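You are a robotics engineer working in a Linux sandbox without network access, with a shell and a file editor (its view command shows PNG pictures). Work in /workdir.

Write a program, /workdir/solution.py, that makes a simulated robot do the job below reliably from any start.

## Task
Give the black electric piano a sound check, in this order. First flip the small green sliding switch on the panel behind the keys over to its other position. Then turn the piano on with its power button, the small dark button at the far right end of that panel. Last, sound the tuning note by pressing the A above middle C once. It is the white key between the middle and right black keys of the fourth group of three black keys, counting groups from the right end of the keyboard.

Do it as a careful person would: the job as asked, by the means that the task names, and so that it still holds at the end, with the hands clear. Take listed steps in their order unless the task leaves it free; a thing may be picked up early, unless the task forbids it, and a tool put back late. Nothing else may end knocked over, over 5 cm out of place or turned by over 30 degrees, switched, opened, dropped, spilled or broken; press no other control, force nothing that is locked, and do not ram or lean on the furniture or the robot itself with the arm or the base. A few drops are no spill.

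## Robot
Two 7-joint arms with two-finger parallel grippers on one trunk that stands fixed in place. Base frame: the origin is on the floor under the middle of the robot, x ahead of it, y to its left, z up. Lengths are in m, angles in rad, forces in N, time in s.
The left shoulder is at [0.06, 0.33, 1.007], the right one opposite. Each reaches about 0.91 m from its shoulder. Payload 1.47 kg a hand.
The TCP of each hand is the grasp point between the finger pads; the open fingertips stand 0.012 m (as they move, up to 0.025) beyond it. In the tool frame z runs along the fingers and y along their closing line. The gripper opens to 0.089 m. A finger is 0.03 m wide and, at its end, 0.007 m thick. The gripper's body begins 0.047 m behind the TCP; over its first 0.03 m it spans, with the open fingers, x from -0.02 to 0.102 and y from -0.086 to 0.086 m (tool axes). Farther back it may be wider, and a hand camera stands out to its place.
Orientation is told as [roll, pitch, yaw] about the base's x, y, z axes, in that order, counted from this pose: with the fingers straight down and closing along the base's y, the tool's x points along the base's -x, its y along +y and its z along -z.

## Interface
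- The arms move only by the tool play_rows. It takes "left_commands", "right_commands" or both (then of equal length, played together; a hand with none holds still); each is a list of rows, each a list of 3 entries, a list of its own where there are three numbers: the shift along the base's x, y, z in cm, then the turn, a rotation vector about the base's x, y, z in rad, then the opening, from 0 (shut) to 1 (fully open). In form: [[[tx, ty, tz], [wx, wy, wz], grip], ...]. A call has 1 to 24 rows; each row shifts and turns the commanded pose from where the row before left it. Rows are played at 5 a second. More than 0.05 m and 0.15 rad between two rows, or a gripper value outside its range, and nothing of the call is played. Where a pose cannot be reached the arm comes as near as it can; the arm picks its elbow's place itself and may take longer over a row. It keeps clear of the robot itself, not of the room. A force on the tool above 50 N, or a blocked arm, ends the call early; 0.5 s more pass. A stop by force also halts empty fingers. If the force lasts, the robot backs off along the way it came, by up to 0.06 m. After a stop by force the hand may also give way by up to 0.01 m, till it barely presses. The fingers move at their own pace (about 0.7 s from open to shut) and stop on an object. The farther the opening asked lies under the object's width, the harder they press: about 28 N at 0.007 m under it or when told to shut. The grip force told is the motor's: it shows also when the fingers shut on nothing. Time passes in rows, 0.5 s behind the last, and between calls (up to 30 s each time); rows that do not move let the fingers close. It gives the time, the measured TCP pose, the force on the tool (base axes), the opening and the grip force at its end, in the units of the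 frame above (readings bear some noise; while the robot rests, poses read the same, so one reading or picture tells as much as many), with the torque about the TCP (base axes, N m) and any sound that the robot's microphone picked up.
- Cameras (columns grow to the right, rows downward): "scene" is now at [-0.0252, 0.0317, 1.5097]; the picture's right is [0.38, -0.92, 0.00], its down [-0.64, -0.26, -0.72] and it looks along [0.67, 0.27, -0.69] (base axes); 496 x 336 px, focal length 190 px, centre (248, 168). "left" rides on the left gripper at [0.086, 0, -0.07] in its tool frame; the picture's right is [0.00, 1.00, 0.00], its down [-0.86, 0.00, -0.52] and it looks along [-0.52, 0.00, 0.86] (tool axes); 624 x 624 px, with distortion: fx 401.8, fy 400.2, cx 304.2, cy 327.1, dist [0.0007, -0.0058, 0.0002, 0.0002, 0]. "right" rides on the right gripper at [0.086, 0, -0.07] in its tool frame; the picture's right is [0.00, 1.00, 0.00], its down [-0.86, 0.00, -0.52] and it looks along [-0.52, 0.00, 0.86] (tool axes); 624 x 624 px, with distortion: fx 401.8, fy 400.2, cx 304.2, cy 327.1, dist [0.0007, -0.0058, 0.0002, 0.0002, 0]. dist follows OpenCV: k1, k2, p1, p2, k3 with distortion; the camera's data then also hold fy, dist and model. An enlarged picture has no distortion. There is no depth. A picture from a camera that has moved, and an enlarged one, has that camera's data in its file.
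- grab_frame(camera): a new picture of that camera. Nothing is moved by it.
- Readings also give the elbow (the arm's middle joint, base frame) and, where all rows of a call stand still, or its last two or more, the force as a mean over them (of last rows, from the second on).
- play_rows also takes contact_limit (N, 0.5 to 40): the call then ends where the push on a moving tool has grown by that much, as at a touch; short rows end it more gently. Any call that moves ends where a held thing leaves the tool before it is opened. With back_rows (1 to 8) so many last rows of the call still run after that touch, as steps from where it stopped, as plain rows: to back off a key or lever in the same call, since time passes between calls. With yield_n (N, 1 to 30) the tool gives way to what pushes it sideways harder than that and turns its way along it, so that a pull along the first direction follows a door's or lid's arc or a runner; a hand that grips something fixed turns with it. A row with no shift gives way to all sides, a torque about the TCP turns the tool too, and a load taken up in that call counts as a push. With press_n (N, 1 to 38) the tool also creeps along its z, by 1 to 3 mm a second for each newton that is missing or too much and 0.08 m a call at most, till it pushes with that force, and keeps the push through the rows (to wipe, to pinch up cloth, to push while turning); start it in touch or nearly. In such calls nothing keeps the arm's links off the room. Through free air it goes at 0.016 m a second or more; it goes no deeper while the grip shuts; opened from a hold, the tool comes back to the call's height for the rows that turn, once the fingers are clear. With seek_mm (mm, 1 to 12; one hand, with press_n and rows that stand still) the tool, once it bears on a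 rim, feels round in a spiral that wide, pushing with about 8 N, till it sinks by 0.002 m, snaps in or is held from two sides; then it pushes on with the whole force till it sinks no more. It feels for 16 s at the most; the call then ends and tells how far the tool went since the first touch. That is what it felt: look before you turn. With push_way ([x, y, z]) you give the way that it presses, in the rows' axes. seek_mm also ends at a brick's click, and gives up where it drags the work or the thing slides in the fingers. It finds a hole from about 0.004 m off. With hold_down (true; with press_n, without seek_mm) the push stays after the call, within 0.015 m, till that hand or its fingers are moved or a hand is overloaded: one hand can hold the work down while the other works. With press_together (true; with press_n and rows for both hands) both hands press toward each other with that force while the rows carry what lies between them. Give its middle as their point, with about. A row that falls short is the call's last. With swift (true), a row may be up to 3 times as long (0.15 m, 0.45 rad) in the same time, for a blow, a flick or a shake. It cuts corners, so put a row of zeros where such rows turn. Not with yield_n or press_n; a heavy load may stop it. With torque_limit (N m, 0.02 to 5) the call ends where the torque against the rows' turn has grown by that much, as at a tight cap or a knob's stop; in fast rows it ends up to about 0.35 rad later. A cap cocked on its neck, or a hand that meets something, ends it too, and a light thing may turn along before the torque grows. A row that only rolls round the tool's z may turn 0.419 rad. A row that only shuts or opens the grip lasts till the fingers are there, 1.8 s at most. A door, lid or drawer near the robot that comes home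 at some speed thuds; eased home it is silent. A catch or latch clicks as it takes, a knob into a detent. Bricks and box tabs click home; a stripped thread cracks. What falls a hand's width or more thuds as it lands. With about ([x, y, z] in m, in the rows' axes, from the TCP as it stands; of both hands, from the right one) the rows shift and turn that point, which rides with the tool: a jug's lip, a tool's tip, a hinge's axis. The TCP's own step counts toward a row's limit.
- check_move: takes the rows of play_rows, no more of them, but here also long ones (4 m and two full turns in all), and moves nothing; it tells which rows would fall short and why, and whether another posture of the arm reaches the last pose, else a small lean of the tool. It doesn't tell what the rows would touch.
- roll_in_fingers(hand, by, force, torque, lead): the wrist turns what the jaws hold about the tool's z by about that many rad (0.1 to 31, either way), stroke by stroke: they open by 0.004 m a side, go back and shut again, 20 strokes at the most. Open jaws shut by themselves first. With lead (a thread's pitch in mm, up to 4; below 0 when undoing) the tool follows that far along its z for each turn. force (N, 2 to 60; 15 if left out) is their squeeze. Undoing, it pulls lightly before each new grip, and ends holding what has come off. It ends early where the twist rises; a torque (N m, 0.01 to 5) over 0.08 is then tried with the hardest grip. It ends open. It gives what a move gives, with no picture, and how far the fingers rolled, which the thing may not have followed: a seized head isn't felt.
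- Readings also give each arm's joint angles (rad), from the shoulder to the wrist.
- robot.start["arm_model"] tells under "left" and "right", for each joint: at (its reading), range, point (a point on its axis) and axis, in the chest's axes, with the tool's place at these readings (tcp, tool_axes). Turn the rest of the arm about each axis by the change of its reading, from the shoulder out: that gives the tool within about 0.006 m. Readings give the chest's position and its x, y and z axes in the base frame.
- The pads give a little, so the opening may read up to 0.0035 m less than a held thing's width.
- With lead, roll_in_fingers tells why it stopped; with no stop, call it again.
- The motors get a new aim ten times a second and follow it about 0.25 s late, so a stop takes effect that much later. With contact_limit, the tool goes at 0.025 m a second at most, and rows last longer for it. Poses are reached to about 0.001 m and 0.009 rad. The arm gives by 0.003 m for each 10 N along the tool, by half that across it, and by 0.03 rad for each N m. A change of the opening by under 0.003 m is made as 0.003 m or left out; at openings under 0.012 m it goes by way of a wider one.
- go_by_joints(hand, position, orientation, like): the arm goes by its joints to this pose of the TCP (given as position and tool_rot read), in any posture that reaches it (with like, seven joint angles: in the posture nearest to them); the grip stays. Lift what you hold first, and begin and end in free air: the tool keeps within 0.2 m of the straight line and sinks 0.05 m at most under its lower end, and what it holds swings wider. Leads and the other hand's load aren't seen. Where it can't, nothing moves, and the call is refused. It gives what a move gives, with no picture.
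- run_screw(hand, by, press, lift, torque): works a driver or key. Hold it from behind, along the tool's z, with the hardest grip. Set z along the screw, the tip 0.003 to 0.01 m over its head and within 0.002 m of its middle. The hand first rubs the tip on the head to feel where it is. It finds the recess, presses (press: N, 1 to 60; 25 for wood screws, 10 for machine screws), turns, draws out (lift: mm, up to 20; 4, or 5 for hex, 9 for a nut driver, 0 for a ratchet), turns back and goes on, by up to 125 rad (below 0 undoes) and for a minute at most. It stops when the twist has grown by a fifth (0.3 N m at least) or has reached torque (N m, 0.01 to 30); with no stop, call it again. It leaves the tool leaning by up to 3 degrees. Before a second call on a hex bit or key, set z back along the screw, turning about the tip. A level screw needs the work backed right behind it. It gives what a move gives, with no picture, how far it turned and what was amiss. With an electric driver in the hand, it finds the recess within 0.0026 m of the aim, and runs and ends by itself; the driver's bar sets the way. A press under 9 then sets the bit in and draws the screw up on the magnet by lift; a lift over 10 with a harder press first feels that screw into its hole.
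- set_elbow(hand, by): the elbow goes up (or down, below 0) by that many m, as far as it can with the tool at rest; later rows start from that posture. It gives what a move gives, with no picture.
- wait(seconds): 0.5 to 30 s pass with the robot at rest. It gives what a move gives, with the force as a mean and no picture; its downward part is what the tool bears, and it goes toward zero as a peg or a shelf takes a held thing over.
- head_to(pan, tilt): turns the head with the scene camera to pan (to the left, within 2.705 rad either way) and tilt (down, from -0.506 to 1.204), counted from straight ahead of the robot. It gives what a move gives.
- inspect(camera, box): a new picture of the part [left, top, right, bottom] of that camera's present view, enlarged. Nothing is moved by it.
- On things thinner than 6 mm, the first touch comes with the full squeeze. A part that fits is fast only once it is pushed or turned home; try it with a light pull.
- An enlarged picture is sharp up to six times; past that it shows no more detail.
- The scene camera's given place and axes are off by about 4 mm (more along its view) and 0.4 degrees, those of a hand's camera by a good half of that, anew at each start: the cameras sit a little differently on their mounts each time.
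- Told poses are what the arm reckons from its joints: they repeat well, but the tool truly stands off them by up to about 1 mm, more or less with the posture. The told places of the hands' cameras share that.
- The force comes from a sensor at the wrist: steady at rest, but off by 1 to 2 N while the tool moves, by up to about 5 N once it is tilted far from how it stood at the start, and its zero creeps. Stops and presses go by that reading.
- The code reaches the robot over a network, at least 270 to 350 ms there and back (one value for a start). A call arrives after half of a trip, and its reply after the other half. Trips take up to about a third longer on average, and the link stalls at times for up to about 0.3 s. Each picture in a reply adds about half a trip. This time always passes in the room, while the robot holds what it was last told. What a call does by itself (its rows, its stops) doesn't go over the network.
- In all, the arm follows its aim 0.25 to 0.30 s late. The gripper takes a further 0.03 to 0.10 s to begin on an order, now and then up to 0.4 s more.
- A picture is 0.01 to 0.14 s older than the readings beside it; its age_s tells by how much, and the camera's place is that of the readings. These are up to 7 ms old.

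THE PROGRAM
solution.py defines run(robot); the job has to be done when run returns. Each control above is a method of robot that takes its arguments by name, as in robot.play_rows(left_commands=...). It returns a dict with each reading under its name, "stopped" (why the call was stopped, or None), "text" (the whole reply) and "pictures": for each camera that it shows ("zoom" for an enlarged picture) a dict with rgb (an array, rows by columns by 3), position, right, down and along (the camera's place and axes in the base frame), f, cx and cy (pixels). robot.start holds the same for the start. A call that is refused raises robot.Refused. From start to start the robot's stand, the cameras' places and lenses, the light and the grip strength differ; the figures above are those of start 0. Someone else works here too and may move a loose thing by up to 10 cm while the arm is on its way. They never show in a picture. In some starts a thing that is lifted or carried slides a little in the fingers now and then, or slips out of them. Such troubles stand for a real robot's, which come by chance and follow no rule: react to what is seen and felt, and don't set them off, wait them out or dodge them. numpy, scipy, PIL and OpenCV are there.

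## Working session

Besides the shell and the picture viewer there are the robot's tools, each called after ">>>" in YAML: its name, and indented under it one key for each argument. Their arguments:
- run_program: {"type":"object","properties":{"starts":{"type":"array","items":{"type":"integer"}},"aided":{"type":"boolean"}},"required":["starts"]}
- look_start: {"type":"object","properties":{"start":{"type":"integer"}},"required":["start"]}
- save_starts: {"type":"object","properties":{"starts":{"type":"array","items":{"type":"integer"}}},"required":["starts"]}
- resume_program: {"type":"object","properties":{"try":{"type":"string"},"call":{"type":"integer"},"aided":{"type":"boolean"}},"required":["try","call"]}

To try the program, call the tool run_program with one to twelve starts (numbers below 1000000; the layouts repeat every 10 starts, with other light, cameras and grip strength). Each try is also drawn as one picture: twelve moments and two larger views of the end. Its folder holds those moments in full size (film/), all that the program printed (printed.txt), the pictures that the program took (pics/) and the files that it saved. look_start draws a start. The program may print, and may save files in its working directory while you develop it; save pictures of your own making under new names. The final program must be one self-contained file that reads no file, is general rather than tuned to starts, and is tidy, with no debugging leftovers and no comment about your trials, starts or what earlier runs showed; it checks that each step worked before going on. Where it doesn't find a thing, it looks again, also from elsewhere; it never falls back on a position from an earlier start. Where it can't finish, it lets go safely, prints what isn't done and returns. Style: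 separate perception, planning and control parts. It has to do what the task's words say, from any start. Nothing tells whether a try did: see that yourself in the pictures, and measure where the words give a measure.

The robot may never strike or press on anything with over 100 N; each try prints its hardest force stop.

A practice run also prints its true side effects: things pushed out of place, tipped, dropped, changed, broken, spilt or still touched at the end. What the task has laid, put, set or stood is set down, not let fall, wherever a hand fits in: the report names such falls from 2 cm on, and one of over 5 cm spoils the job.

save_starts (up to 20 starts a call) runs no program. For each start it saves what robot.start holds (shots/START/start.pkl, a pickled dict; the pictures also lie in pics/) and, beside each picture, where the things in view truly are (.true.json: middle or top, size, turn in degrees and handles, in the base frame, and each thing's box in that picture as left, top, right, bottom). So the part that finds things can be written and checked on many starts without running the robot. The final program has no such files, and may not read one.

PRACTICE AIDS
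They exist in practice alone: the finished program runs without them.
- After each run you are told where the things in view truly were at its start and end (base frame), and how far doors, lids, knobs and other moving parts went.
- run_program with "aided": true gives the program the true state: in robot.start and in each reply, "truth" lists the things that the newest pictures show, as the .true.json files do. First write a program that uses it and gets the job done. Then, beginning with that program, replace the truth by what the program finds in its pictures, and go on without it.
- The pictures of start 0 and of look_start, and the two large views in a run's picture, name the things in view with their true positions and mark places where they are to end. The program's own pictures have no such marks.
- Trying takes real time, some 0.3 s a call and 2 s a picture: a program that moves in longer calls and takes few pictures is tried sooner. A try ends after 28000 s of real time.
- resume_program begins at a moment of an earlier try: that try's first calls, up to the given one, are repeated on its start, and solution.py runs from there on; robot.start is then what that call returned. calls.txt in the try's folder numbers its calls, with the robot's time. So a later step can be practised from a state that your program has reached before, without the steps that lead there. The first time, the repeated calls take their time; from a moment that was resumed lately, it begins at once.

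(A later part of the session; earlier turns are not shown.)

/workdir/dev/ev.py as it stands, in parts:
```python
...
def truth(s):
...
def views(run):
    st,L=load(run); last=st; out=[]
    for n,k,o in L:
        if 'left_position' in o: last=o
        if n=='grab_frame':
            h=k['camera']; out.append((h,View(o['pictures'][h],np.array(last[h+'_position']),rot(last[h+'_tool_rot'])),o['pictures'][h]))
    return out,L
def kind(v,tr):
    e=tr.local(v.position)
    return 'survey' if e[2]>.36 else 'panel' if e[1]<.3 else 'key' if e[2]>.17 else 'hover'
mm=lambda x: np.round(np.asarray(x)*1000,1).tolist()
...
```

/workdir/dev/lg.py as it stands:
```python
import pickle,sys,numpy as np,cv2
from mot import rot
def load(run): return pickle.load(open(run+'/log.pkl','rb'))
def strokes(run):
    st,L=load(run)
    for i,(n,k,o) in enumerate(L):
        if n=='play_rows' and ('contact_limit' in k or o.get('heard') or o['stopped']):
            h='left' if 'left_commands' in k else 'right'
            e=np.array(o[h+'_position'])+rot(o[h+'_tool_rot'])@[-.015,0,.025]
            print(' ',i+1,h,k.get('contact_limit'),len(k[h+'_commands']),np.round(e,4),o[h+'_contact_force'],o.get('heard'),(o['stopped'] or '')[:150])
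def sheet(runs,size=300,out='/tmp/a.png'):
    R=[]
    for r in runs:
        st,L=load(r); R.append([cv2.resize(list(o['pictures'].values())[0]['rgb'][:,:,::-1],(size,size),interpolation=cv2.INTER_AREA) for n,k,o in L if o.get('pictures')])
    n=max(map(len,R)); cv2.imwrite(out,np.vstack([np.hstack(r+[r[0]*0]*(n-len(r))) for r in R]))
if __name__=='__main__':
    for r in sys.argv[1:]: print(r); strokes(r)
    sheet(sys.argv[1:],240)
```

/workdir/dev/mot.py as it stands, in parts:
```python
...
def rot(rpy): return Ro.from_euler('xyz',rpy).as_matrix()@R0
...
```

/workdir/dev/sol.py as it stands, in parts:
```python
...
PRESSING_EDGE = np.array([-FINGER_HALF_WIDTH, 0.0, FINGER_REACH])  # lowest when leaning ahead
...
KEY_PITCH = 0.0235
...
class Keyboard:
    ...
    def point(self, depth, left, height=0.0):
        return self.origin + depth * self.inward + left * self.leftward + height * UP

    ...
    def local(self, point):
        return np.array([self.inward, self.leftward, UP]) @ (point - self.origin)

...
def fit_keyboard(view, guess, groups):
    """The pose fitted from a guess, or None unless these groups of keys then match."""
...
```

>>> run_program:
  starts: [40,41,42,43,44,45,46,47,48,49]

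```text
start 40: the program ran to its end; ended at 79 s after 47 calls; force stops 0; side effects: none; picture: runs/009_start40/film.png
truly, at the start (base frame, m): piano mode switch middle [0.721, 0.091, 0.867], slid to 0.0 (shut 0.0, open 0.012); piano power button middle [0.711, -0.058, 0.864], slid to -0.0 (shut 0.0, open 0.002); piano a four key middle [0.601, 0.468, 0.82], turned to -0.0 degrees (shut 0.0, open 2.0); piano b seven key middle [0.589, -0.051, 0.82], turned to -0.0 degrees (shut 0.0, open 2.0); piano a seven key middle [0.582, -0.025, 0.82], turned to -0.0 degrees (shut 0.0, open 2.0); piano c eight key middle [0.593, -0.073, 0.82], turned to -0.0 degrees (shut 0.0, open 2.0); piano g seven key middle [0.583, -0.002, 0.82], turned to -0.0 degrees (shut 0.0, open 2.0); piano a sharp seven key middle [0.621, -0.039, 0.827], turned to -0.0 degrees (shut 0.0, open 2.0); piano f seven key middle [0.592, 0.023, 0.82], turned to -0.0 degrees (shut 0.0, open 2.0); piano g sharp seven key middle [0.622, -0.015, 0.827], turned to -0.0 degrees (shut 0.0, open 2.0); piano e seven key middle [0.593, 0.043, 0.82], turned to -0.0 degrees (shut 0.0, open 2.0); piano f sharp seven key middle [0.623, 0.008, 0.827], turned to -0.0 degrees (shut 0.0, open 2.0); piano d six key middle [0.592, 0.233, 0.82], turned to -0.0 degrees (shut 0.0, open 2.0); piano d seven key middle [0.585, 0.068, 0.82], turned to -0.0 degrees (shut 0.0, open 2.0); piano g six key middle [0.589, 0.162, 0.82], turned to -0.0 degrees (shut 0.0, open 2.0); piano e six key middle [0.599, 0.207, 0.82], turned to -0.0 degrees (shut 0.0, open 2.0)
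truly, at the end (base frame, m): piano a four key middle [0.601, 0.468, 0.82], turned to -0.0 degrees (shut 0.0, open 2.0); piano g five key middle [0.596, 0.327, 0.82], turned to -0.0 degrees (shut 0.0, open 2.0); piano a five key middle [0.595, 0.303, 0.82], turned to -0.0 degrees (shut 0.0, open 2.0); piano d five key middle [0.598, 0.397, 0.82], turned to -0.0 degrees (shut 0.0, open 2.0); piano f five key middle [0.605, 0.352, 0.82], turned to -0.0 degrees (shut 0.0, open 2.0); piano e five key middle [0.605, 0.372, 0.82], turned to -0.0 degrees (shut 0.0, open 2.0); piano b five key middle [0.602, 0.278, 0.82], turned to -0.0 degrees (shut 0.0, open 2.0); piano c five key middle [0.607, 0.422, 0.82], turned to -0.0 degrees (shut 0.0, open 2.0); piano c six key middle [0.601, 0.258, 0.82], turned to -0.0 degrees (shut 0.0, open 2.0); piano d six key middle [0.592, 0.233, 0.82], turned to -0.0 degrees (shut 0.0, open 2.0); piano f sharp five key middle [0.635, 0.337, 0.827], turned to -0.0 degrees (shut 0.0, open 2.0); piano b four key middle [0.608, 0.442, 0.82], turned to -0.0 degrees (shut 0.0, open 2.0); piano g sharp five key middle [0.635, 0.313, 0.827], turned to -0.0 degrees (shut 0.0, open 2.0); piano d sharp five key middle [0.637, 0.384, 0.827], turned to -0.0 degrees (shut 0.0, open 2.0); piano a sharp five key middle [0.634, 0.29, 0.827], turned to -0.0 degrees (shut 0.0, open 2.0); piano c sharp five key middle [0.638, 0.407, 0.827], turned to -0.0 degrees (shut 0.0, open 2.0)
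truly, parts that move: piano mode switch slides from 0 (shut) to 12 (open) mm: 0 at the start, 0 to 12 on the way, 12 at the end; piano power button slides from 0 (shut) to 2 (open) mm: -0 at the start, -0 to 0.8 on the way, -0 at the end; piano a four key turns from 0 (shut) to 2 (open) degrees: -0 at the start, -0 to 1.6 on the way, -0 at the end; piano b seven key turns from 0 (shut) to 2 (open) degrees: -0 at the start, -0 to -0 on the way, -0 at the end; piano a seven key turns from 0 (shut) to 2 (open) degrees: -0 at the start, -0 to -0 on the way, -0 at the end; piano c eight key turns from 0 (shut) to 2 (open) degrees: -0 at the start, -0 to -0 on the way, -0 at the end; piano g seven key turns from 0 (shut) to 2 (open) degrees: -0 at the start, -0 to -0 on the way, -0 at the end; piano a sharp seven key turns from 0 (shut) to 2 (open) degrees: -0 at the start, -0 to -0 on the way, -0 at the end
The sound check is done.

start 41: the program ran to its end; ended at 80 s after 45 calls; force stops 0; side effects: none; picture: runs/009_start41/film.png
truly, at the start (base frame, m): piano mode switch middle [0.792, 0.085, 0.867], slid to 0.0 (shut 0.0, open 0.012); piano power button middle [0.783, -0.065, 0.864], slid to -0.0 (shut 0.0, open 0.002); piano a four key middle [0.67, 0.46, 0.82], turned to -0.0 degrees (shut 0.0, open 2.0); piano a seven key middle [0.653, -0.033, 0.82], turned to -0.0 degrees (shut 0.0, open 2.0); piano b seven key middle [0.66, -0.058, 0.82], turned to -0.0 degrees (shut 0.0, open 2.0); piano a five key middle [0.665, 0.296, 0.82], turned to -0.0 degrees (shut 0.0, open 2.0)
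truly, at the end (base frame, m): piano a four key middle [0.67, 0.46, 0.82], turned to -0.0 degrees (shut 0.0, open 2.0)
truly, parts that move: piano mode switch slides from 0 (shut) to 12 (open) mm: 0 at the start, 0 to 12 on the way, 12 at the end; piano power button slides from 0 (shut) to 2 (open) mm: -0 at the start, -0 to 1.7 on the way, -0 at the end; piano a four key turns from 0 (shut) to 2 (open) degrees: -0 at the start, -0 to 1.6 on the way, -0 at the end; piano a seven key turns from 0 (shut) to 2 (open) degrees: -0 at the start, -0 to -0 on the way, -0 at the end; piano b seven key turns from 0 (shut) to 2 (open) degrees: -0 at the start, -0 to -0 on the way, -0 at the end; piano a five key turns from 0 (shut) to 2 (open) degrees: -0 at the start, -0 to -0 on the way, -0 at the end; piano volume dial turns from 0 (shut) to 180 (open) degrees: 90 at the start, 90 to 90 on the way, 90 at the end; piano d sharp seven key turns from 0 (shut) to 2 (open) degrees: -0 at the start, -0 to -0 on the way, -0 at the end
The sound check is done.

start 42: the program ran to its end; ended at 78 s after 47 calls; force stops 0; side effects: none; picture: runs/009_start42/film.png
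truly, at the start (base frame, m): piano mode switch middle [0.679, 0.147, 0.867], slid to 0.0 (shut 0.0, open 0.012); piano power button middle [0.674, -0.003, 0.864], slid to -0.0 (shut 0.0, open 0.002); piano a four key middle [0.548, 0.519, 0.82], turned to -0.0 degrees (shut 0.0, open 2.0); piano c eight key middle [0.557, -0.021, 0.82], turned to -0.0 degrees (shut 0.0, open 2.0); piano b seven key middle [0.552, 0.0, 0.82], turned to -0.0 degrees (shut 0.0, open 2.0); piano a seven key middle [0.544, 0.026, 0.82], turned to -0.0 degrees (shut 0.0, open 2.0); piano a sharp seven key middle [0.583, 0.014, 0.827], turned to -0.0 degrees (shut 0.0, open 2.0); piano g seven key middle [0.544, 0.049, 0.82], turned to -0.0 degrees (shut 0.0, open 2.0); piano g sharp seven key middle [0.583, 0.037, 0.827], turned to -0.0 degrees (shut 0.0, open 2.0); piano f sharp seven key middle [0.584, 0.061, 0.827], turned to -0.0 degrees (shut 0.0, open 2.0); piano f seven key middle [0.552, 0.074, 0.82], turned to -0.0 degrees (shut 0.0, open 2.0); piano e seven key middle [0.552, 0.094, 0.82], turned to -0.0 degrees (shut 0.0, open 2.0); piano d sharp seven key middle [0.584, 0.108, 0.827], turned to -0.0 degrees (shut 0.0, open 2.0); piano d seven key middle [0.545, 0.12, 0.82], turned to -0.0 degrees (shut 0.0, open 2.0); piano volume dial middle [0.685, 0.077, 0.874], turned to 90.0 degrees (shut 0.0, open 180.0); piano c sharp seven key middle [0.584, 0.131, 0.827], turned to -0.0 degrees (shut 0.0, open 2.0)
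truly, at the end (base frame, m): piano a four key middle [0.548, 0.519, 0.82], turned to -0.0 degrees (shut 0.0, open 2.0); piano a five key middle [0.546, 0.355, 0.82], turned to -0.0 degrees (shut 0.0, open 2.0); piano g five key middle [0.547, 0.378, 0.82], turned to -0.0 degrees (shut 0.0, open 2.0); piano b five key middle [0.554, 0.329, 0.82], turned to -0.0 degrees (shut 0.0, open 2.0); piano d six key middle [0.546, 0.284, 0.82], turned to -0.0 degrees (shut 0.0, open 2.0); piano c six key middle [0.554, 0.309, 0.82], turned to -0.0 degrees (shut 0.0, open 2.0); piano f five key middle [0.555, 0.403, 0.82], turned to -0.0 degrees (shut 0.0, open 2.0); piano e five key middle [0.555, 0.423, 0.82], turned to -0.0 degrees (shut 0.0, open 2.0); piano a sharp five key middle [0.586, 0.343, 0.827], turned to -0.0 degrees (shut 0.0, open 2.0); piano d five key middle [0.547, 0.449, 0.82], turned to -0.0 degrees (shut 0.0, open 2.0); piano g sharp five key middle [0.586, 0.366, 0.827], turned to -0.0 degrees (shut 0.0, open 2.0); piano e six key middle [0.554, 0.259, 0.82], turned to -0.0 degrees (shut 0.0, open 2.0); piano f sharp five key middle [0.586, 0.39, 0.827], turned to -0.0 degrees (shut 0.0, open 2.0); piano c sharp six key middle [0.585, 0.296, 0.827], turned to -0.0 degrees (shut 0.0, open 2.0); piano f six key middle [0.554, 0.239, 0.82], turned to -0.0 degrees (shut 0.0, open 2.0); piano d sharp six key middle [0.585, 0.272, 0.827], turned to -0.0 degrees (shut 0.0, open 2.0)
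truly, parts that move: piano mode switch slides from 0 (shut) to 12 (open) mm: 0 at the start, 0 to 12 on the way, 12 at the end; piano power button slides from 0 (shut) to 2 (open) mm: -0 at the start, -0 to 1.7 on the way, -0 at the end; piano a four key turns from 0 (shut) to 2 (open) degrees: -0 at the start, -0 to 1.7 on the way, -0 at the end; piano c eight key turns from 0 (shut) to 2 (open) degrees: -0 at the start, -0 to -0 on the way, -0 at the end; piano b seven key turns from 0 (shut) to 2 (open) degrees: -0 at the start, -0 to -0 on the way, -0 at the end; piano a seven key turns from 0 (shut) to 2 (open) degrees: -0 at the start, -0 to -0 on the way, -0 at the end; piano a sharp seven key turns from 0 (shut) to 2 (open) degrees: -0 at the start, -0 to -0 on the way, -0 at the end; piano g seven key turns from 0 (shut) to 2 (open) degrees: -0 at the start, -0 to -0 on the way, -0 at the end
The sound check is done.

start 43: the program ran to its end; ended at 80 s after 45 calls; force stops 0; side effects: none; picture: runs/009_start43/film.png
truly, at the start (base frame, m): piano mode switch middle [0.718, 0.091, 0.867], slid to 0.0 (shut 0.0, open 0.012); piano power button middle [0.706, -0.059, 0.864], slid to -0.0 (shut 0.0, open 0.002); piano a four key middle [0.604, 0.469, 0.82], turned to -0.0 degrees (shut 0.0, open 2.0); vinyl record middle [0.66, -0.607, 0.814], turned -3.0 degrees; turntable platter middle [0.66, -0.607, 0.804], turned to -0.0 degrees (shut 0.0, open 360.0)
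truly, at the end (base frame, m): piano a four key middle [0.604, 0.469, 0.82], turned to -0.0 degrees (shut 0.0, open 2.0); piano g five key middle [0.596, 0.328, 0.82], turned to -0.0 degrees (shut 0.0, open 2.0); piano a five key middle [0.595, 0.305, 0.82], turned to -0.0 degrees (shut 0.0, open 2.0); piano d five key middle [0.6, 0.398, 0.82], turned to -0.0 degrees (shut 0.0, open 2.0); piano f five key middle [0.606, 0.353, 0.82], turned to -0.0 degrees (shut 0.0, open 2.0); piano e five key middle [0.607, 0.373, 0.82], turned to -0.0 degrees (shut 0.0, open 2.0); piano b five key middle [0.602, 0.279, 0.82], turned to -0.0 degrees (shut 0.0, open 2.0); piano c six key middle [0.6, 0.259, 0.82], turned to -0.0 degrees (shut 0.0, open 2.0); piano d six key middle [0.591, 0.234, 0.82], turned to -0.0 degrees (shut 0.0, open 2.0); piano c five key middle [0.609, 0.423, 0.82], turned to -0.0 degrees (shut 0.0, open 2.0); piano f sharp five key middle [0.636, 0.338, 0.827], turned to -0.0 degrees (shut 0.0, open 2.0); piano g sharp five key middle [0.635, 0.314, 0.827], turned to -0.0 degrees (shut 0.0, open 2.0); piano b four key middle [0.611, 0.443, 0.82], turned to -0.0 degrees (shut 0.0, open 2.0); piano a sharp five key middle [0.634, 0.291, 0.827], turned to -0.0 degrees (shut 0.0, open 2.0); piano d sharp five key middle [0.639, 0.384, 0.827], turned to -0.0 degrees (shut 0.0, open 2.0); piano c sharp five key middle [0.64, 0.408, 0.827], turned to -0.0 degrees (shut 0.0, open 2.0)
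truly, parts that move: piano mode switch slides from 0 (shut) to 12 (open) mm: 0 at the start, 0 to 12 on the way, 12 at the end; piano power button slides from 0 (shut) to 2 (open) mm: -0 at the start, -0 to 0.8 on the way, -0 at the end; piano a four key turns from 0 (shut) to 2 (open) degrees: -0 at the start, -0 to 2 on the way, -0 at the end; turntable platter turns from 0 (shut) to 360 (open) degrees: -0 at the start, -0 to -0 on the way, -0 at the end; piano g five key turns from 0 (shut) to 2 (open) degrees: -0 at the start, -0 to -0 on the way, -0 at the end; piano a five key turns from 0 (shut) to 2 (open) degrees: -0 at the start, -0 to -0 on the way, -0 at the end; piano d five key turns from 0 (shut) to 2 (open) degrees: -0 at the start, -0 to -0 on the way, -0 at the end; piano f five key turns from 0 (shut) to 2 (open) degrees: -0 at the start, -0 to -0 on the way, -0 at the end
The sound check is done.

start 44: the program ran to its end; ended at 79 s after 45 calls; force stops 0; side effects: none; picture: runs/009_start44/film.png
truly, at the start (base frame, m): piano mode switch middle [0.794, 0.027, 0.867], slid to 0.0 (shut 0.0, open 0.012); piano power button middle [0.778, -0.123, 0.864], slid to -0.0 (shut 0.0, open 0.002); piano a four key middle [0.689, 0.407, 0.82], turned to -0.0 degrees (shut 0.0, open 2.0)
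truly, at the end (base frame, m): piano a four key middle [0.689, 0.407, 0.82], turned to -0.0 degrees (shut 0.0, open 2.0)
truly, parts that move: piano mode switch slides from 0 (shut) to 12 (open) mm: 0 at the start, 0 to 12 on the way, 12 at the end; piano power button slides from 0 (shut) to 2 (open) mm: -0 at the start, -0 to 1.8 on the way, -0 at the end; piano a four key turns from 0 (shut) to 2 (open) degrees: -0 at the start, -0 to 1.5 on the way, -0 at the end; piano volume dial turns from 0 (shut) to 180 (open) degrees: 90 at the start, 90 to 90 on the way, 90 at the end; piano d sharp seven key turns from 0 (shut) to 2 (open) degrees: -0 at the start, -0 to -0 on the way, -0 at the end; piano f sharp seven key turns from 0 (shut) to 2 (open) degrees: -0 at the start, -0 to -0 on the way, -0 at the end; piano record button slides from 0 (shut) to 2 (open) mm: -0 at the start, -0 to -0 on the way, -0 at the end; piano c sharp seven key turns from 0 (shut) to 2 (open) degrees: -0 at the start, -0 to -0 on the way, -0 at the end
The sound check is done.

start 45: the program ran to its end; ended at 94 s after 54 calls; force stops 0; side effects: none; picture: runs/009_start45/film.png
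truly, at the start (base frame, m): piano mode switch middle [0.726, 0.084, 0.867], slid to 0.0 (shut 0.0, open 0.012); piano power button middle [0.718, -0.066, 0.864], slid to -0.0 (shut 0.0, open 0.002); piano a four key middle [0.601, 0.458, 0.82], turned to -0.0 degrees (shut 0.0, open 2.0); piano a seven key middle [0.588, -0.035, 0.82], turned to -0.0 degrees (shut 0.0, open 2.0); piano b seven key middle [0.596, -0.061, 0.82], turned to -0.0 degrees (shut 0.0, open 2.0); piano c eight key middle [0.6, -0.082, 0.82], turned to -0.0 degrees (shut 0.0, open 2.0); piano g seven key middle [0.589, -0.012, 0.82], turned to -0.0 degrees (shut 0.0, open 2.0); piano a sharp seven key middle [0.627, -0.048, 0.827], turned to -0.0 degrees (shut 0.0, open 2.0); piano f seven key middle [0.598, 0.013, 0.82], turned to -0.0 degrees (shut 0.0, open 2.0); piano g sharp seven key middle [0.628, -0.024, 0.827], turned to -0.0 degrees (shut 0.0, open 2.0); piano e seven key middle [0.598, 0.033, 0.82], turned to -0.0 degrees (shut 0.0, open 2.0); piano f sharp seven key middle [0.629, -0.001, 0.827], turned to -0.0 degrees (shut 0.0, open 2.0); piano d seven key middle [0.591, 0.059, 0.82], turned to -0.0 degrees (shut 0.0, open 2.0); piano d sharp seven key middle [0.63, 0.046, 0.827], turned to -0.0 degrees (shut 0.0, open 2.0); piano c seven key middle [0.599, 0.084, 0.82], turned to -0.0 degrees (shut 0.0, open 2.0); piano c sharp seven key middle [0.63, 0.07, 0.827], turned to -0.0 degrees (shut 0.0, open 2.0)
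truly, at the end (base frame, m): piano a four key middle [0.601, 0.458, 0.82], turned to -0.0 degrees (shut 0.0, open 2.0); piano g five key middle [0.597, 0.317, 0.82], turned to -0.0 degrees (shut 0.0, open 2.0); piano d five key middle [0.599, 0.388, 0.82], turned to -0.0 degrees (shut 0.0, open 2.0); piano a five key middle [0.596, 0.294, 0.82], turned to -0.0 degrees (shut 0.0, open 2.0); piano f five key middle [0.606, 0.342, 0.82], turned to -0.0 degrees (shut 0.0, open 2.0); piano e five key middle [0.606, 0.362, 0.82], turned to -0.0 degrees (shut 0.0, open 2.0); piano c five key middle [0.608, 0.413, 0.82], turned to -0.0 degrees (shut 0.0, open 2.0); piano b five key middle [0.604, 0.268, 0.82], turned to -0.0 degrees (shut 0.0, open 2.0); piano b four key middle [0.608, 0.433, 0.82], turned to -0.0 degrees (shut 0.0, open 2.0); piano c six key middle [0.603, 0.248, 0.82], turned to -0.0 degrees (shut 0.0, open 2.0); piano f sharp five key middle [0.637, 0.328, 0.827], turned to -0.0 degrees (shut 0.0, open 2.0); piano d six key middle [0.595, 0.223, 0.82], turned to -0.0 degrees (shut 0.0, open 2.0); piano d sharp five key middle [0.638, 0.375, 0.827], turned to -0.0 degrees (shut 0.0, open 2.0); piano g sharp five key middle [0.636, 0.305, 0.827], turned to -0.0 degrees (shut 0.0, open 2.0); piano c sharp five key middle [0.639, 0.399, 0.827], turned to -0.0 degrees (shut 0.0, open 2.0); piano a sharp five key middle [0.636, 0.281, 0.827], turned to -0.0 degrees (shut 0.0, open 2.0)
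truly, parts that move: piano mode switch slides from 0 (shut) to 12 (open) mm: 0 at the start, 0 to 12 on the way, 12 at the end; piano power button slides from 0 (shut) to 2 (open) mm: -0 at the start, -0 to 1.1 on the way, -0 at the end; piano a four key turns from 0 (shut) to 2 (open) degrees: -0 at the start, -0 to 1.7 on the way, -0 at the end; piano a seven key turns from 0 (shut) to 2 (open) degrees: -0 at the start, -0 to -0 on the way, -0 at the end; piano b seven key turns from 0 (shut) to 2 (open) degrees: -0 at the start, -0 to -0 on the way, -0 at the end; piano c eight key turns from 0 (shut) to 2 (open) degrees: -0 at the start, -0 to -0 on the way, -0 at the end; piano g seven key turns from 0 (shut) to 2 (open) degrees: -0 at the start, -0 to -0 on the way, -0 at the end; piano a sharp seven key turns from 0 (shut) to 2 (open) degrees: -0 at the start, -0 to -0 on the way, -0 at the end
The sound check is done.

start 46: the program ran to its end; ended at 72 s after 41 calls; force stops 0; side effects: none; picture: runs/009_start46/film.png
truly, at the start (base frame, m): piano mode switch middle [0.684, 0.162, 0.867], slid to 0.0 (shut 0.0, open 0.012); piano power button middle [0.691, 0.012, 0.864], slid to -0.0 (shut 0.0, open 0.002); piano a four key middle [0.522, 0.522, 0.82], turned to -0.0 degrees (shut 0.0, open 2.0)
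truly, at the end (base frame, m): piano a four key middle [0.522, 0.522, 0.82], turned to -0.0 degrees (shut 0.0, open 2.0); piano a five key middle [0.534, 0.358, 0.82], turned to -0.0 degrees (shut 0.0, open 2.0); piano g five key middle [0.533, 0.381, 0.82], turned to -0.0 degrees (shut 0.0, open 2.0); piano b five key middle [0.544, 0.333, 0.82], turned to -0.0 degrees (shut 0.0, open 2.0); piano f five key middle [0.539, 0.407, 0.82], turned to -0.0 degrees (shut 0.0, open 2.0); piano c six key middle [0.546, 0.313, 0.82], turned to -0.0 degrees (shut 0.0, open 2.0); piano d six key middle [0.54, 0.287, 0.82], turned to -0.0 degrees (shut 0.0, open 2.0); piano e five key middle [0.537, 0.427, 0.82], turned to -0.0 degrees (shut 0.0, open 2.0); piano d five key middle [0.527, 0.451, 0.82], turned to -0.0 degrees (shut 0.0, open 2.0); piano g sharp five key middle [0.573, 0.372, 0.827], turned to -0.0 degrees (shut 0.0, open 2.0); piano a sharp five key middle [0.575, 0.349, 0.827], turned to -0.0 degrees (shut 0.0, open 2.0); piano f sharp five key middle [0.571, 0.396, 0.827], turned to -0.0 degrees (shut 0.0, open 2.0); piano e six key middle [0.55, 0.263, 0.82], turned to -0.0 degrees (shut 0.0, open 2.0); piano c sharp six key middle [0.578, 0.302, 0.827], turned to -0.0 degrees (shut 0.0, open 2.0); piano d sharp five key middle [0.568, 0.443, 0.827], turned to -0.0 degrees (shut 0.0, open 2.0); piano c five key middle [0.534, 0.477, 0.82], turned to -0.0 degrees (shut 0.0, open 2.0)
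truly, parts that move: piano mode switch slides from 0 (shut) to 12 (open) mm: 0 at the start, 0 to 12 on the way, 12 at the end; piano power button slides from 0 (shut) to 2 (open) mm: -0 at the start, -0 to 0.9 on the way, -0 at the end; piano a four key turns from 0 (shut) to 2 (open) degrees: -0 at the start, -0 to 1.6 on the way, -0 at the end; piano a five key turns from 0 (shut) to 2 (open) degrees: -0 at the start, -0 to -0 on the way, -0 at the end; piano g five key turns from 0 (shut) to 2 (open) degrees: -0 at the start, -0 to -0 on the way, -0 at the end; piano b five key turns from 0 (shut) to 2 (open) degrees: -0 at the start, -0 to -0 on the way, -0 at the end; piano f five key turns from 0 (shut) to 2 (open) degrees: -0 at the start, -0 to -0 on the way, -0 at the end; piano c six key turns from 0 (shut) to 2 (open) degrees: -0 at the start, -0 to -0 on the way, -0 at the end
The sound check is done.

start 47: the program ran to its end; ended at 66 s after 42 calls; force stops 0; side effects: none; picture: runs/009_start47/film.png
truly, at the start (base frame, m): piano mode switch middle [0.775, 0.208, 0.867], slid to 0.0 (shut 0.0, open 0.012); piano power button middle [0.788, 0.059, 0.864], slid to -0.0 (shut 0.0, open 0.002); piano a four key middle [0.597, 0.561, 0.82], turned to -0.0 degrees (shut 0.0, open 2.0); piano g five key middle [0.614, 0.421, 0.82], turned to -0.0 degrees (shut 0.0, open 2.0); piano a five key middle [0.616, 0.397, 0.82], turned to -0.0 degrees (shut 0.0, open 2.0); piano d five key middle [0.605, 0.491, 0.82], turned to -0.0 degrees (shut 0.0, open 2.0); piano f five key middle [0.619, 0.447, 0.82], turned to -0.0 degrees (shut 0.0, open 2.0); piano e five key middle [0.616, 0.467, 0.82], turned to -0.0 degrees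 (shut 0.0, open 2.0)
truly, at the end (base frame, m): piano a four key middle [0.597, 0.561, 0.82], turned to -0.0 degrees (shut 0.0, open 2.0); piano a five key middle [0.616, 0.397, 0.82], turned to -0.0 degrees (shut 0.0, open 2.0); piano g five key middle [0.614, 0.421, 0.82], turned to -0.0 degrees (shut 0.0, open 2.0); piano d six key middle [0.625, 0.327, 0.82], turned to -0.0 degrees (shut 0.0, open 2.0); piano b five key middle [0.627, 0.373, 0.82], turned to -0.0 degrees (shut 0.0, open 2.0); piano c six key middle [0.63, 0.353, 0.82], turned to -0.0 degrees (shut 0.0, open 2.0); piano f five key middle [0.619, 0.447, 0.82], turned to -0.0 degrees (shut 0.0, open 2.0); piano e six key middle [0.636, 0.303, 0.82], turned to -0.0 degrees (shut 0.0, open 2.0); piano e five key middle [0.616, 0.467, 0.82], turned to -0.0 degrees (shut 0.0, open 2.0); piano d five key middle [0.605, 0.491, 0.82], turned to -0.0 degrees (shut 0.0, open 2.0); piano f six key middle [0.638, 0.283, 0.82], turned to -0.0 degrees (shut 0.0, open 2.0); piano g six key middle [0.633, 0.257, 0.82], turned to -0.0 degrees (shut 0.0, open 2.0); piano a sharp five key middle [0.657, 0.39, 0.827], turned to -0.0 degrees (shut 0.0, open 2.0); piano g sharp five key middle [0.654, 0.414, 0.827], turned to -0.0 degrees (shut 0.0, open 2.0); piano c sharp six key middle [0.663, 0.344, 0.827], turned to -0.0 degrees (shut 0.0, open 2.0); piano f sharp five key middle [0.651, 0.437, 0.827], turned to -0.0 degrees (shut 0.0, open 2.0)
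truly, parts that move: piano mode switch slides from 0 (shut) to 12 (open) mm: 0 at the start, 0 to 12 on the way, 12 at the end; piano power button slides from 0 (shut) to 2 (open) mm: -0 at the start, -0 to 1.8 on the way, -0 at the end; piano a four key turns from 0 (shut) to 2 (open) degrees: -0 at the start, -0 to 2 on the way, -0 at the end; piano g five key turns from 0 (shut) to 2 (open) degrees: -0 at the start, -0 to -0 on the way, -0 at the end; piano a five key turns from 0 (shut) to 2 (open) degrees: -0 at the start, -0 to -0 on the way, -0 at the end; piano d five key turns from 0 (shut) to 2 (open) degrees: -0 at the start, -0 to -0 on the way, -0 at the end; piano f five key turns from 0 (shut) to 2 (open) degrees: -0 at the start, -0 to -0 on the way, -0 at the end; piano e five key turns from 0 (shut) to 2 (open) degrees: -0 at the start, -0 to -0 on the way, -0 at the end
The sound check is done.

start 48: the program ran to its end; ended at 72 s after 43 calls; force stops 0; side effects: none; picture: runs/009_start48/film.png
truly, at the start (base frame, m): piano power button middle [0.72, 0.094, 0.864], slid to -0.0 (shut 0.0, open 0.002); piano a four key middle [0.55, 0.604, 0.82], turned to -0.0 degrees (shut 0.0, open 2.0); piano d five key middle [0.556, 0.534, 0.82], turned to -0.0 degrees (shut 0.0, open 2.0); piano g five key middle [0.561, 0.463, 0.82], turned to -0.0 degrees (shut 0.0, open 2.0); piano e five key middle [0.566, 0.509, 0.82], turned to -0.0 degrees (shut 0.0, open 2.0); piano f five key middle [0.567, 0.489, 0.82], turned to -0.0 degrees (shut 0.0, open 2.0); piano a five key middle [0.563, 0.44, 0.82], turned to -0.0 degrees (shut 0.0, open 2.0); piano c five key middle [0.562, 0.559, 0.82], turned to -0.0 degrees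 (shut 0.0, open 2.0); piano b four key middle [0.56, 0.579, 0.82], turned to -0.0 degrees (shut 0.0, open 2.0); piano d sharp five key middle [0.596, 0.525, 0.827], turned to -0.0 degrees (shut 0.0, open 2.0); piano c sharp five key middle [0.594, 0.548, 0.827], turned to -0.0 degrees (shut 0.0, open 2.0); piano f sharp five key middle [0.6, 0.478, 0.827], turned to -0.0 degrees (shut 0.0, open 2.0); piano b five key middle [0.573, 0.415, 0.82], turned to -0.0 degrees (shut 0.0, open 2.0); piano g sharp five key middle [0.601, 0.455, 0.827], turned to -0.0 degrees (shut 0.0, open 2.0); piano g four key middle [0.549, 0.627, 0.82], turned to -0.0 degrees (shut 0.0, open 2.0); piano c six key middle [0.574, 0.395, 0.82], turned to -0.0 degrees (shut 0.0, open 2.0)
truly, at the end (base frame, m): piano a four key middle [0.55, 0.604, 0.82], turned to -0.0 degrees (shut 0.0, open 2.0); piano d six key middle [0.568, 0.37, 0.82], turned to -0.0 degrees (shut 0.0, open 2.0); piano e six key middle [0.578, 0.345, 0.82], turned to -0.0 degrees (shut 0.0, open 2.0); piano c six key middle [0.574, 0.395, 0.82], turned to -0.0 degrees (shut 0.0, open 2.0); piano g six key middle [0.573, 0.299, 0.82], turned to -0.0 degrees (shut 0.0, open 2.0); piano f six key middle [0.579, 0.325, 0.82], turned to -0.0 degrees (shut 0.0, open 2.0); piano b five key middle [0.573, 0.415, 0.82], turned to -0.0 degrees (shut 0.0, open 2.0); piano a five key middle [0.563, 0.44, 0.82], turned to -0.0 degrees (shut 0.0, open 2.0); piano a six key middle [0.575, 0.276, 0.82], turned to -0.0 degrees (shut 0.0, open 2.0); piano g five key middle [0.561, 0.463, 0.82], turned to -0.0 degrees (shut 0.0, open 2.0); piano d sharp six key middle [0.608, 0.361, 0.827], turned to -0.0 degrees (shut 0.0, open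 2.0); piano c sharp six key middle [0.607, 0.384, 0.827], turned to -0.0 degrees (shut 0.0, open 2.0); piano f sharp six key middle [0.612, 0.314, 0.827], turned to -0.0 degrees (shut 0.0, open 2.0); piano a sharp five key middle [0.603, 0.431, 0.827], turned to -0.0 degrees (shut 0.0, open 2.0); piano b six key middle [0.585, 0.251, 0.82], turned to -0.0 degrees (shut 0.0, open 2.0); piano g sharp six key middle [0.614, 0.291, 0.827], turned to -0.0 degrees (shut 0.0, open 2.0)
truly, parts that move: piano power button slides from 0 (shut) to 2 (open) mm: -0 at the start, -0 to 0.8 on the way, -0 at the end; piano a four key turns from 0 (shut) to 2 (open) degrees: -0 at the start, -0 to 2 on the way, -0 at the end; piano d five key turns from 0 (shut) to 2 (open) degrees: -0 at the start, -0 to -0 on the way, -0 at the end; piano g five key turns from 0 (shut) to 2 (open) degrees: -0 at the start, -0 to -0 on the way, -0 at the end; piano e five key turns from 0 (shut) to 2 (open) degrees: -0 at the start, -0 to -0 on the way, -0 at the end; piano f five key turns from 0 (shut) to 2 (open) degrees: -0 at the start, -0 to -0 on the way, -0 at the end; piano a five key turns from 0 (shut) to 2 (open) degrees: -0 at the start, -0 to -0 on the way, -0 at the end; piano c five key turns from 0 (shut) to 2 (open) degrees: -0 at the start, -0 to -0 on the way, -0 at the end
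The sound check is done.

start 49: the program ran to its end; ended at 82 s after 45 calls; force stops 0; side effects: none; picture: runs/009_start49/film.png
truly, at the start (base frame, m): piano mode switch middle [0.711, 0.064, 0.867], slid to 0.0 (shut 0.0, open 0.012); piano power button middle [0.696, -0.086, 0.864], slid to -0.0 (shut 0.0, open 0.002); piano a four key middle [0.605, 0.444, 0.82], turned to -0.0 degrees (shut 0.0, open 2.0); piano a seven key middle [0.568, -0.048, 0.82], turned to -0.0 degrees (shut 0.0, open 2.0); piano b seven key middle [0.574, -0.074, 0.82], turned to -0.0 degrees (shut 0.0, open 2.0); piano c eight key middle [0.578, -0.096, 0.82], turned to -0.0 degrees (shut 0.0, open 2.0); piano g seven key middle [0.57, -0.025, 0.82], turned to -0.0 degrees (shut 0.0, open 2.0); piano a sharp seven key middle [0.607, -0.063, 0.827], turned to -0.0 degrees (shut 0.0, open 2.0); piano f seven key middle [0.58, 0.0, 0.82], turned to -0.0 degrees (shut 0.0, open 2.0); piano g sharp seven key middle [0.608, -0.04, 0.827], turned to -0.0 degrees (shut 0.0, open 2.0); piano e seven key middle [0.581, 0.02, 0.82], turned to -0.0 degrees (shut 0.0, open 2.0); piano f sharp seven key middle [0.61, -0.016, 0.827], turned to -0.0 degrees (shut 0.0, open 2.0); piano d seven key middle [0.575, 0.045, 0.82], turned to -0.0 degrees (shut 0.0, open 2.0); piano d sharp seven key middle [0.614, 0.031, 0.827], turned to -0.0 degrees (shut 0.0, open 2.0); piano c seven key middle [0.585, 0.07, 0.82], turned to -0.0 degrees (shut 0.0, open 2.0); piano a five key middle [0.593, 0.28, 0.82], turned to -0.0 degrees (shut 0.0, open 2.0)
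truly, at the end (base frame, m): piano a four key middle [0.605, 0.444, 0.82], turned to -0.0 degrees (shut 0.0, open 2.0); piano g five key middle [0.594, 0.303, 0.82], turned to -0.0 degrees (shut 0.0, open 2.0); piano d five key middle [0.6, 0.374, 0.82], turned to -0.0 degrees (shut 0.0, open 2.0); piano a five key middle [0.593, 0.28, 0.82], turned to -0.0 degrees (shut 0.0, open 2.0); piano f five key middle [0.604, 0.328, 0.82], turned to -0.0 degrees (shut 0.0, open 2.0); piano e five key middle [0.606, 0.348, 0.82], turned to -0.0 degrees (shut 0.0, open 2.0); piano c five key middle [0.609, 0.398, 0.82], turned to -0.0 degrees (shut 0.0, open 2.0); piano b five key middle [0.599, 0.254, 0.82], turned to -0.0 degrees (shut 0.0, open 2.0); piano b four key middle [0.611, 0.418, 0.82], turned to -0.0 degrees (shut 0.0, open 2.0); piano c six key middle [0.597, 0.234, 0.82], turned to -0.0 degrees (shut 0.0, open 2.0); piano f sharp five key middle [0.635, 0.312, 0.827], turned to -0.0 degrees (shut 0.0, open 2.0); piano d sharp five key middle [0.638, 0.359, 0.827], turned to -0.0 degrees (shut 0.0, open 2.0); piano d six key middle [0.587, 0.209, 0.82], turned to -0.0 degrees (shut 0.0, open 2.0); piano g sharp five key middle [0.633, 0.289, 0.827], turned to -0.0 degrees (shut 0.0, open 2.0); piano c sharp five key middle [0.64, 0.382, 0.827], turned to -0.0 degrees (shut 0.0, open 2.0); piano g four key middle [0.606, 0.467, 0.82], turned to -0.0 degrees (shut 0.0, open 2.0)
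truly, parts that move: piano mode switch slides from 0 (shut) to 12 (open) mm: 0 at the start, 0 to 12 on the way, 12 at the end; piano power button slides from 0 (shut) to 2 (open) mm: -0 at the start, -0 to 1.7 on the way, -0 at the end; piano a four key turns from 0 (shut) to 2 (open) degrees: -0 at the start, -0 to 1.9 on the way, -0 at the end; piano a seven key turns from 0 (shut) to 2 (open) degrees: -0 at the start, -0 to -0 on the way, -0 at the end; piano b seven key turns from 0 (shut) to 2 (open) degrees: -0 at the start, -0 to -0 on the way, -0 at the end; piano c eight key turns from 0 (shut) to 2 (open) degrees: -0 at the start, -0 to -0 on the way, -0 at the end; piano g seven key turns from 0 (shut) to 2 (open) degrees: -0 at the start, -0 to -0 on the way, -0 at the end; piano a sharp seven key turns from 0 (shut) to 2 (open) degrees: -0 at the start, -0 to -0 on the way, -0 at the end
The sound check is done.
```

```bash
cd /workdir/dev; python ev.py ../runs/009*; cat ../runs/009_start45/calls.txt | tr '\n' ';'; echo; cat ev2.py
```

```text
40 sppppkhh sw4[-27.6, -0.1, -1.1]  | sw10[-6.8, 0.4, 1.5] click | btnR10[-2.0, -1.2, -1.2] click | key8[2.7, 0.0, -9.2] click
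41 sppppkh sw4[-28.1, -1.5, -0.4]  | sw10[-6.4, -2.0, 2.5] click | btnR10[0.9, -5.0, -2.5] click | key8[0.3, -1.6, -8.6] click
42 sppppkhh sw4[-27.0, -1.0, -0.8]  | sw10[-7.9, -0.5, 0.9] click | btnR10[-2.9, -4.4, -3.2] click | key8[3.3, -0.1, -9.8] click
43 sppppkh sw4[-30.1, -0.8, -0.6]  | sw10[-7.1, 0.9, 1.8] click | btnR10[-3.1, -0.5, -3.0] click | key8[-0.5, -0.0, -10.8] click
44 sppppkh sw4[-29.8, -1.0, -0.5]  | sw10[-6.2, -0.2, 2.6] click | btnR10[-0.8, -6.5, -2.6] click | key8[0.7, 0.2, -8.5] click
45 spppppkh sw4[-28.1, -1.5, -0.5]  | sw10[-17.5, -2.4, 1.7]  | sw4[-25.4, -0.5, -0.5]  | sw20[-4.1, -2.2, 4.4] click | btnR10[-2.9, -1.9, -1.8] click | key8[3.2, -1.4, -9.4] click
46 sppppkh sw4[-27.2, -2.7, -2.0]  | sw10[-8.0, -2.9, -0.1] click | btnL10[-0.0, -0.3, -3.1] click | key8[2.4, -0.7, -10.1] click
47 sppppkh sw4[-26.1, 0.1, -0.2]  | sw10[-6.3, 0.0, 1.9] click | btnL10[1.4, -3.3, -1.8] click | key8[1.3, -1.3, -10.1] click
48 sppppkhh sw4[-29.4, -0.9, -0.7]  | sw10[-8.3, -0.3, 1.0] click | btnL10[-3.1, 0.3, -1.6] click | key8[0.7, 0.1, -11.0] click
49 sppppkh sw4[-24.8, 1.3, -0.2]  | sw10[-5.9, 0.8, 2.4] click | btnR10[-1.4, -3.0, -2.2] click | key8[6.1, 0.2, -10.2] click
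1 0.2 s check_move;2 3.5 s play_rows;3 6.8 s play_rows;4 7.1 s check_move;5 10.6 s play_rows;6 13.8 s play_rows;7 14.9 s play_rows;8 15.2 s check_move;9 17.5 s play_rows;10 17.8 s grab_frame;11 19.9 s check_move;12 23.3 s play_rows;13 23.6 s grab_frame;14 24.1 s check_move;15 26.4 s play_rows;16 30.1 s play_rows;17 31.2 s play_rows;18 33.8 s play_rows;19 35.3 s play_rows;20 35.6 s check_move;21 36.9 s play_rows;22 37.2 s grab_frame;23 37.7 s check_move;24 39.3 s play_rows;25 43.1 s play_rows;26 44.1 s play_rows;27 48.3 s play_rows;28 49.9 s play_rows;29 50.2 s check_move;30 51.5 s play_rows;31 51.8 s grab_frame;32 53.6 s play_rows;33 57.0 s play_rows;34 57.4 s check_move;35 61.9 s play_rows;36 62.2 s grab_frame;37 62.7 s check_move;38 65.2 s play_rows;39 69.7 s play_rows;40 71.2 s play_rows;41 71.5 s check_move;42 73.3 s play_rows;43 73.7 s grab_frame;44 75.4 s play_rows;45 79.6 s play_rows;46 79.9 s check_move;47 82.4 s play_rows;48 82.7 s grab_frame;49 83.3 s check_move;50 84.8 s play_rows;51 85.1 s grab_frame;52 89.4 s play_rows;53 90.8 s play_rows;54 93.5 s play_rows;
from ev import *
for run in sys.argv[1:]:
    s=int(re.search(r'start(\d+)',run).group(1)); tr=truth(s); V,L=views(run)
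    v=V[0][1]; k=find_keyboard(v)
    if k is None: print(s,'none'); continue
    print(s,mm(tr.local(k.origin)),round(np.degrees(k.yaw-tr.yaw),2),' '.join('--' if m is None else '%d'%(100*m) for m in [group_match(v,k,i) for i in range(-2,8)]),end='  ')
    for h,v,_ in V:
        if kind(v,tr)=='panel':
            sw=find_switch(v,k); b=find_power_button(v,k)
            print(sw and sw.free_way,display_is_lit(v,k),b is not None and mm(tr.local(b)[:2]-[.191,.0088]),end=';')
    print()
```

```bash
cd /workdir/dev; cat > fo.py <<'EOF'
from ev import *
for run in sys.argv[1:]:
    s=int(re.search(r'start(\d+)',run).group(1)); st,L=load(run); prev=None
    print(s)
    for n,k,o in L:
        if n=='play_rows':
            h='left' if 'left_commands' in k else 'right'
            if 'contact_limit' in k:
                print('  ',h,k['contact_limit'],'lean',round(float(np.arccos(-rot(o[h+'_tool_rot'])[2,2])),2),'before',prev[h+'_contact_force'],'after',o[h+'_contact_force'],'|',o['stopped'][:150] if o['stopped'] else None,o.get('heard'))
            prev=o
EOF
python fo.py ../runs/009_start4{5,4,1,9}; python - <<'EOF'
import sys; sys.path.insert(0,'/workdir/dev')
from lg import load
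st,L=load('/workdir/runs/009_start45')
print(L[17][2]['text'])
EOF
```

```text
45
   left 4.0 lean 0.65 before [0.7, 0.2, -0.3] after [0.6, 0.2, 0.3] | stopped in row 15 (left hand): the force on the tool changed by as much as was asked; the commanded pose now lies on the row's line, as far along as t None
   left 10.0 lean 0.64 before [0.5, 0.1, -0.3] after [0.1, 0.3, 0.0] | stopped in row 9 (left hand): the force on the tool changed by as much as was asked; the commanded pose now lies on the row's line, as far along as th None
   left 4.0 lean 0.65 before [0.5, 0.4, -0.4] after [0.4, 0.1, 0.3] | stopped in row 15 (left hand): the force on the tool changed by as much as was asked; the commanded pose now lies on the row's line, as far along as t None
   left 20.0 lean 0.64 before [0.7, -0.1, -0.2] after [-0.6, 0.2, 1.8] | stopped in row 17 (left hand): the force on the tool changed by as much as was asked; the commanded pose now lies on the row's line, as far along as t click
   right 10.0 lean 0.36 before [0.1, 0.7, 1.0] after [0.1, 0.5, 3.4] | stopped in row 19 (right hand): the force on the tool changed by as much as was asked; the commanded pose now lies on the row's line, as far along as  click
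   left 8.0 lean 0.3 before [0.3, 0.0, 0.3] after [-1.0, -0.6, 2.9] | stopped in row 16 (left hand): the force on the tool changed by as much as was asked; the commanded pose now lies on the row's line, as far along as t click
44
   left 4.0 lean 0.65 before [-0.1, 0.1, 0.1] after [-0.1, 0.3, 0.8] | stopped in row 14 (left hand): the force on the tool changed by as much as was asked; the commanded pose now lies on the row's line, as far along as t None
   left 10.0 lean 0.65 before [0.0, 0.0, 0.1] after [-0.8, 0.4, 2.2] | stopped in row 16 (left hand): the force on the tool changed by as much as was asked; the commanded pose now lies on the row's line, as far along as t click
   right 10.0 lean 0.36 before [0.1, 0.0, 0.0] after [0.0, 0.0, 2.1] | stopped in row 16 (right hand): the force on the tool changed by as much as was asked; the commanded pose now lies on the row's line, as far along as  click
   left 8.0 lean 0.3 before [-0.3, 0.0, 0.2] after [-1.9, -0.1, 4.4] | stopped in row 15 (left hand): the force on the tool changed by as much as was asked; the commanded pose now lies on the row's line, as far along as t click
41
   left 4.0 lean 0.65 before [0.1, 0.2, 0.3] after [0.2, 0.2, 0.8] | stopped in row 12 (left hand): the force on the tool changed by as much as was asked; the commanded pose now lies on the row's line, as far along as t None
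   left 10.0 lean 0.66 before [0.0, 0.3, 0.3] after [-0.1, 0.5, 2.3] | stopped in row 14 (left hand): the force on the tool changed by as much as was asked; the commanded pose now lies on the row's line, as far along as t click
   right 10.0 lean 0.36 before [0.0, -0.1, 0.4] after [-0.2, -0.1, 2.0] | stopped in row 15 (right hand): the force on the tool changed by as much as was asked; the commanded pose now lies on the row's line, as far along as  click
   left 8.0 lean 0.3 before [-0.1, 0.1, 0.4] after [-1.8, -0.5, 3.5] | stopped in row 13 (left hand): the force on the tool changed by as much as was asked; the commanded pose now lies on the row's line, as far along as t click
49
   left 4.0 lean 0.65 before [0.4, 0.3, 0.1] after [0.4, 0.4, 0.4] | stopped in row 16 (left hand): the force on the tool changed by as much as was asked; the commanded pose now lies on the row's line, as far along as t None
   left 10.0 lean 0.65 before [0.3, 0.5, 0.2] after [-0.1, 0.0, 1.3] | stopped in row 13 (left hand): the force on the tool changed by as much as was asked; the commanded pose now lies on the row's line, as far along as t click
   right 10.0 lean 0.35 before [0.3, -0.2, -0.6] after [0.2, -0.2, 1.1] | stopped in row 19 (right hand): the force on the tool changed by as much as was asked; the commanded pose now lies on the row's line, as far along as  click
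   left 8.0 lean 0.31 before [0.3, 0.2, -0.2] after [0.9, 0.3, 2.0] | stopped in row 17 (left hand): the force on the tool changed by as much as was asked; the commanded pose now lies on the row's line, as far along as t click
clock: 33.8
left_position: [0.7054, 0.0825, 0.8927]
left_tool_rot: [0.005, 0.643, 3.114]
left_contact_force: [0.1, 0.3, 0.0]
left_torque: [-0.01, 0.05, -0.03]
left_width: 0.0
left_finger_force: 22.2
left_joint angles: [0.241, 0.529, 0.145, 1.765, -0.855, 0.34, 1.056]
left_elbow: [0.2452, 0.277, 1.2339]
right_position: [0.3803, -0.3502, 1.1699]
right_tool_rot: [-0.005, -0.007, -3.136]
right_contact_force: [-0.1, 0.4, 0.3]
right_torque: [-0.06, -0.01, 0.0]
right_width: 0.0
right_finger_force: 23.6
right_joint angles: [-0.03, -0.456, -0.026, 1.887, -0.005, 1.717, -0.059]
right_elbow: [-0.022, -0.329, 1.293]
left joints allow a turn about the tool's z of: [4.363, -3.316]
chest position: [-0.0, -0.0001, 1.0069]
chest axes: [[1.0, 0.0, 0.0], [0.0, 1.0, 0.0], [0.0, 0.0, 1.0]]
head pan, tilt: [0.246, 0.677]
stopped in row 9 (left hand): the force on the tool changed by as much as was asked; the commanded pose now lies on the row's line, as far along as the tool got
```

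```bash
cd /workdir/dev; cat > kd.py <<'EOF'
from ev import *
R=[]
for run in sys.argv[1:]:
    s=int(re.search(r'start(\d+)',run).group(1)); tr=truth(s); V,L=views(run); prev=None
    kv=[v for h,v,_ in V if kind(v,tr)=='key'][-1]; k=fit_keyboard(kv,tr,[6]); fit=tr.local(k.point(0,22.5*KEY_PITCH))-[0,22.5*KEY_PITCH,0]
    for n,kw,o in L:
        if n=='play_rows':
            if 'contact_limit' in kw and 'left_commands' in kw:
                E=lambda o,pe: tr.local(np.array(o['left_position'])+rot(o['left_tool_rot'])@pe)-[0,22.5*KEY_PITCH,0]
                e=E(o,PRESSING_EDGE)
                if abs(e[1])<.05:
                    far=E(o,PRESSING_EDGE*[-1,1,1])
                    R.append(np.r_[fit,E(prev,PRESSING_EDGE),e,far]); print(s,'fit',mm(fit),'hover',mm(E(prev,PRESSING_EDGE)),'end',mm(e),'far edge',mm(far))
            prev=o
R=np.array(R); print(mm(R.mean(0))); print(mm(R.std(0)))
EOF
python kd.py ../runs/007* ../runs/009*; ls ../runs/009_start49/pics
```

```text
20 fit [1.8, -2.0, -5.8] hover [15.0, -1.8, 8.1] end [15.2, -1.3, -9.7] far edge [43.8, -1.2, -0.8]
21 fit [3.9, -5.4, 3.0] hover [16.5, -0.4, 18.8] end [17.1, -0.8, -10.2] far edge [45.7, -0.6, -1.4]
23 fit [0.6, 2.0, -0.8] hover [13.0, 1.0, 14.3] end [13.3, 1.6, -10.0] far edge [42.0, 2.0, -1.2]
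25 fit [-0.0, -0.5, 0.4] hover [12.7, -1.0, 14.7] end [12.9, -1.0, -10.5] far edge [41.5, -0.9, -1.7]
26 fit [3.7, -2.5, -3.9] hover [16.8, -0.2, 11.6] end [16.6, -0.2, -10.4] far edge [45.2, 0.2, -1.5]
28 fit [1.8, -1.8, -2.4] hover [15.1, -1.3, 12.9] end [14.6, -0.9, -10.0] far edge [43.3, -0.4, -1.2]
29 fit [1.7, -0.4, -1.7] hover [14.3, -2.8, 13.2] end [14.6, -2.2, -9.4] far edge [43.2, -2.0, -0.5]
40 fit [2.4, 0.5, 1.8] hover [13.6, -0.8, 16.5] end [13.7, 0.0, -9.2] far edge [42.3, 0.5, -0.3]
41 fit [-0.1, -1.2, -6.6] hover [11.2, -1.4, 8.5] end [11.3, -1.6, -8.6] far edge [40.0, -1.2, 0.2]
42 fit [2.0, -1.7, -1.3] hover [13.4, -0.1, 14.6] end [14.3, -0.1, -9.8] far edge [43.0, 0.1, -0.9]
43 fit [-0.7, -0.3, -1.9] hover [10.0, -0.0, 13.7] end [10.5, -0.0, -10.8] far edge [39.1, 0.3, -2.0]
44 fit [-0.9, -0.3, -3.2] hover [11.2, 0.0, 12.2] end [11.7, 0.2, -8.5] far edge [40.3, 0.5, 0.4]
45 fit [2.6, -1.0, -0.1] hover [14.0, -1.7, 13.8] end [14.2, -1.4, -9.4] far edge [42.8, -1.0, -0.6]
46 fit [2.1, -1.0, -2.0] hover [13.5, -0.6, 12.8] end [13.4, -0.7, -10.1] far edge [42.1, -0.2, -1.4]
47 fit [1.6, -1.8, -5.5] hover [12.4, -0.7, 8.2] end [12.3, -1.3, -10.1] far edge [41.0, -0.6, -1.3]
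48 fit [0.3, -1.3, 0.4] hover [11.2, 0.1, 15.8] end [11.7, 0.1, -11.0] far edge [40.4, 0.3, -2.2]
49 fit [5.3, 0.5, 0.6] hover [16.9, 0.4, 15.9] end [17.1, 0.2, -10.2] far edge [45.7, 0.4, -1.1]
[1.6, -1.1, -1.7, 13.6, -0.7, 13.3, 13.8, -0.6, -9.9, 42.4, -0.2, -1.0]
[1.6, 1.5, 2.6, 2.0, 0.9, 2.9, 1.9, 0.9, 0.7, 1.9, 0.9, 0.7]
000_left.json
000_left.png
000_right.json
000_right.png
000_scene.json
000_scene.png
012_left.json
012_left.png
016_left.json
016_left.png
028_left.json
028_left.png
034_right.json
034_right.png
043_right.json
043_right.png
050_left.json
050_left.png
053_left.json
053_left.png
```

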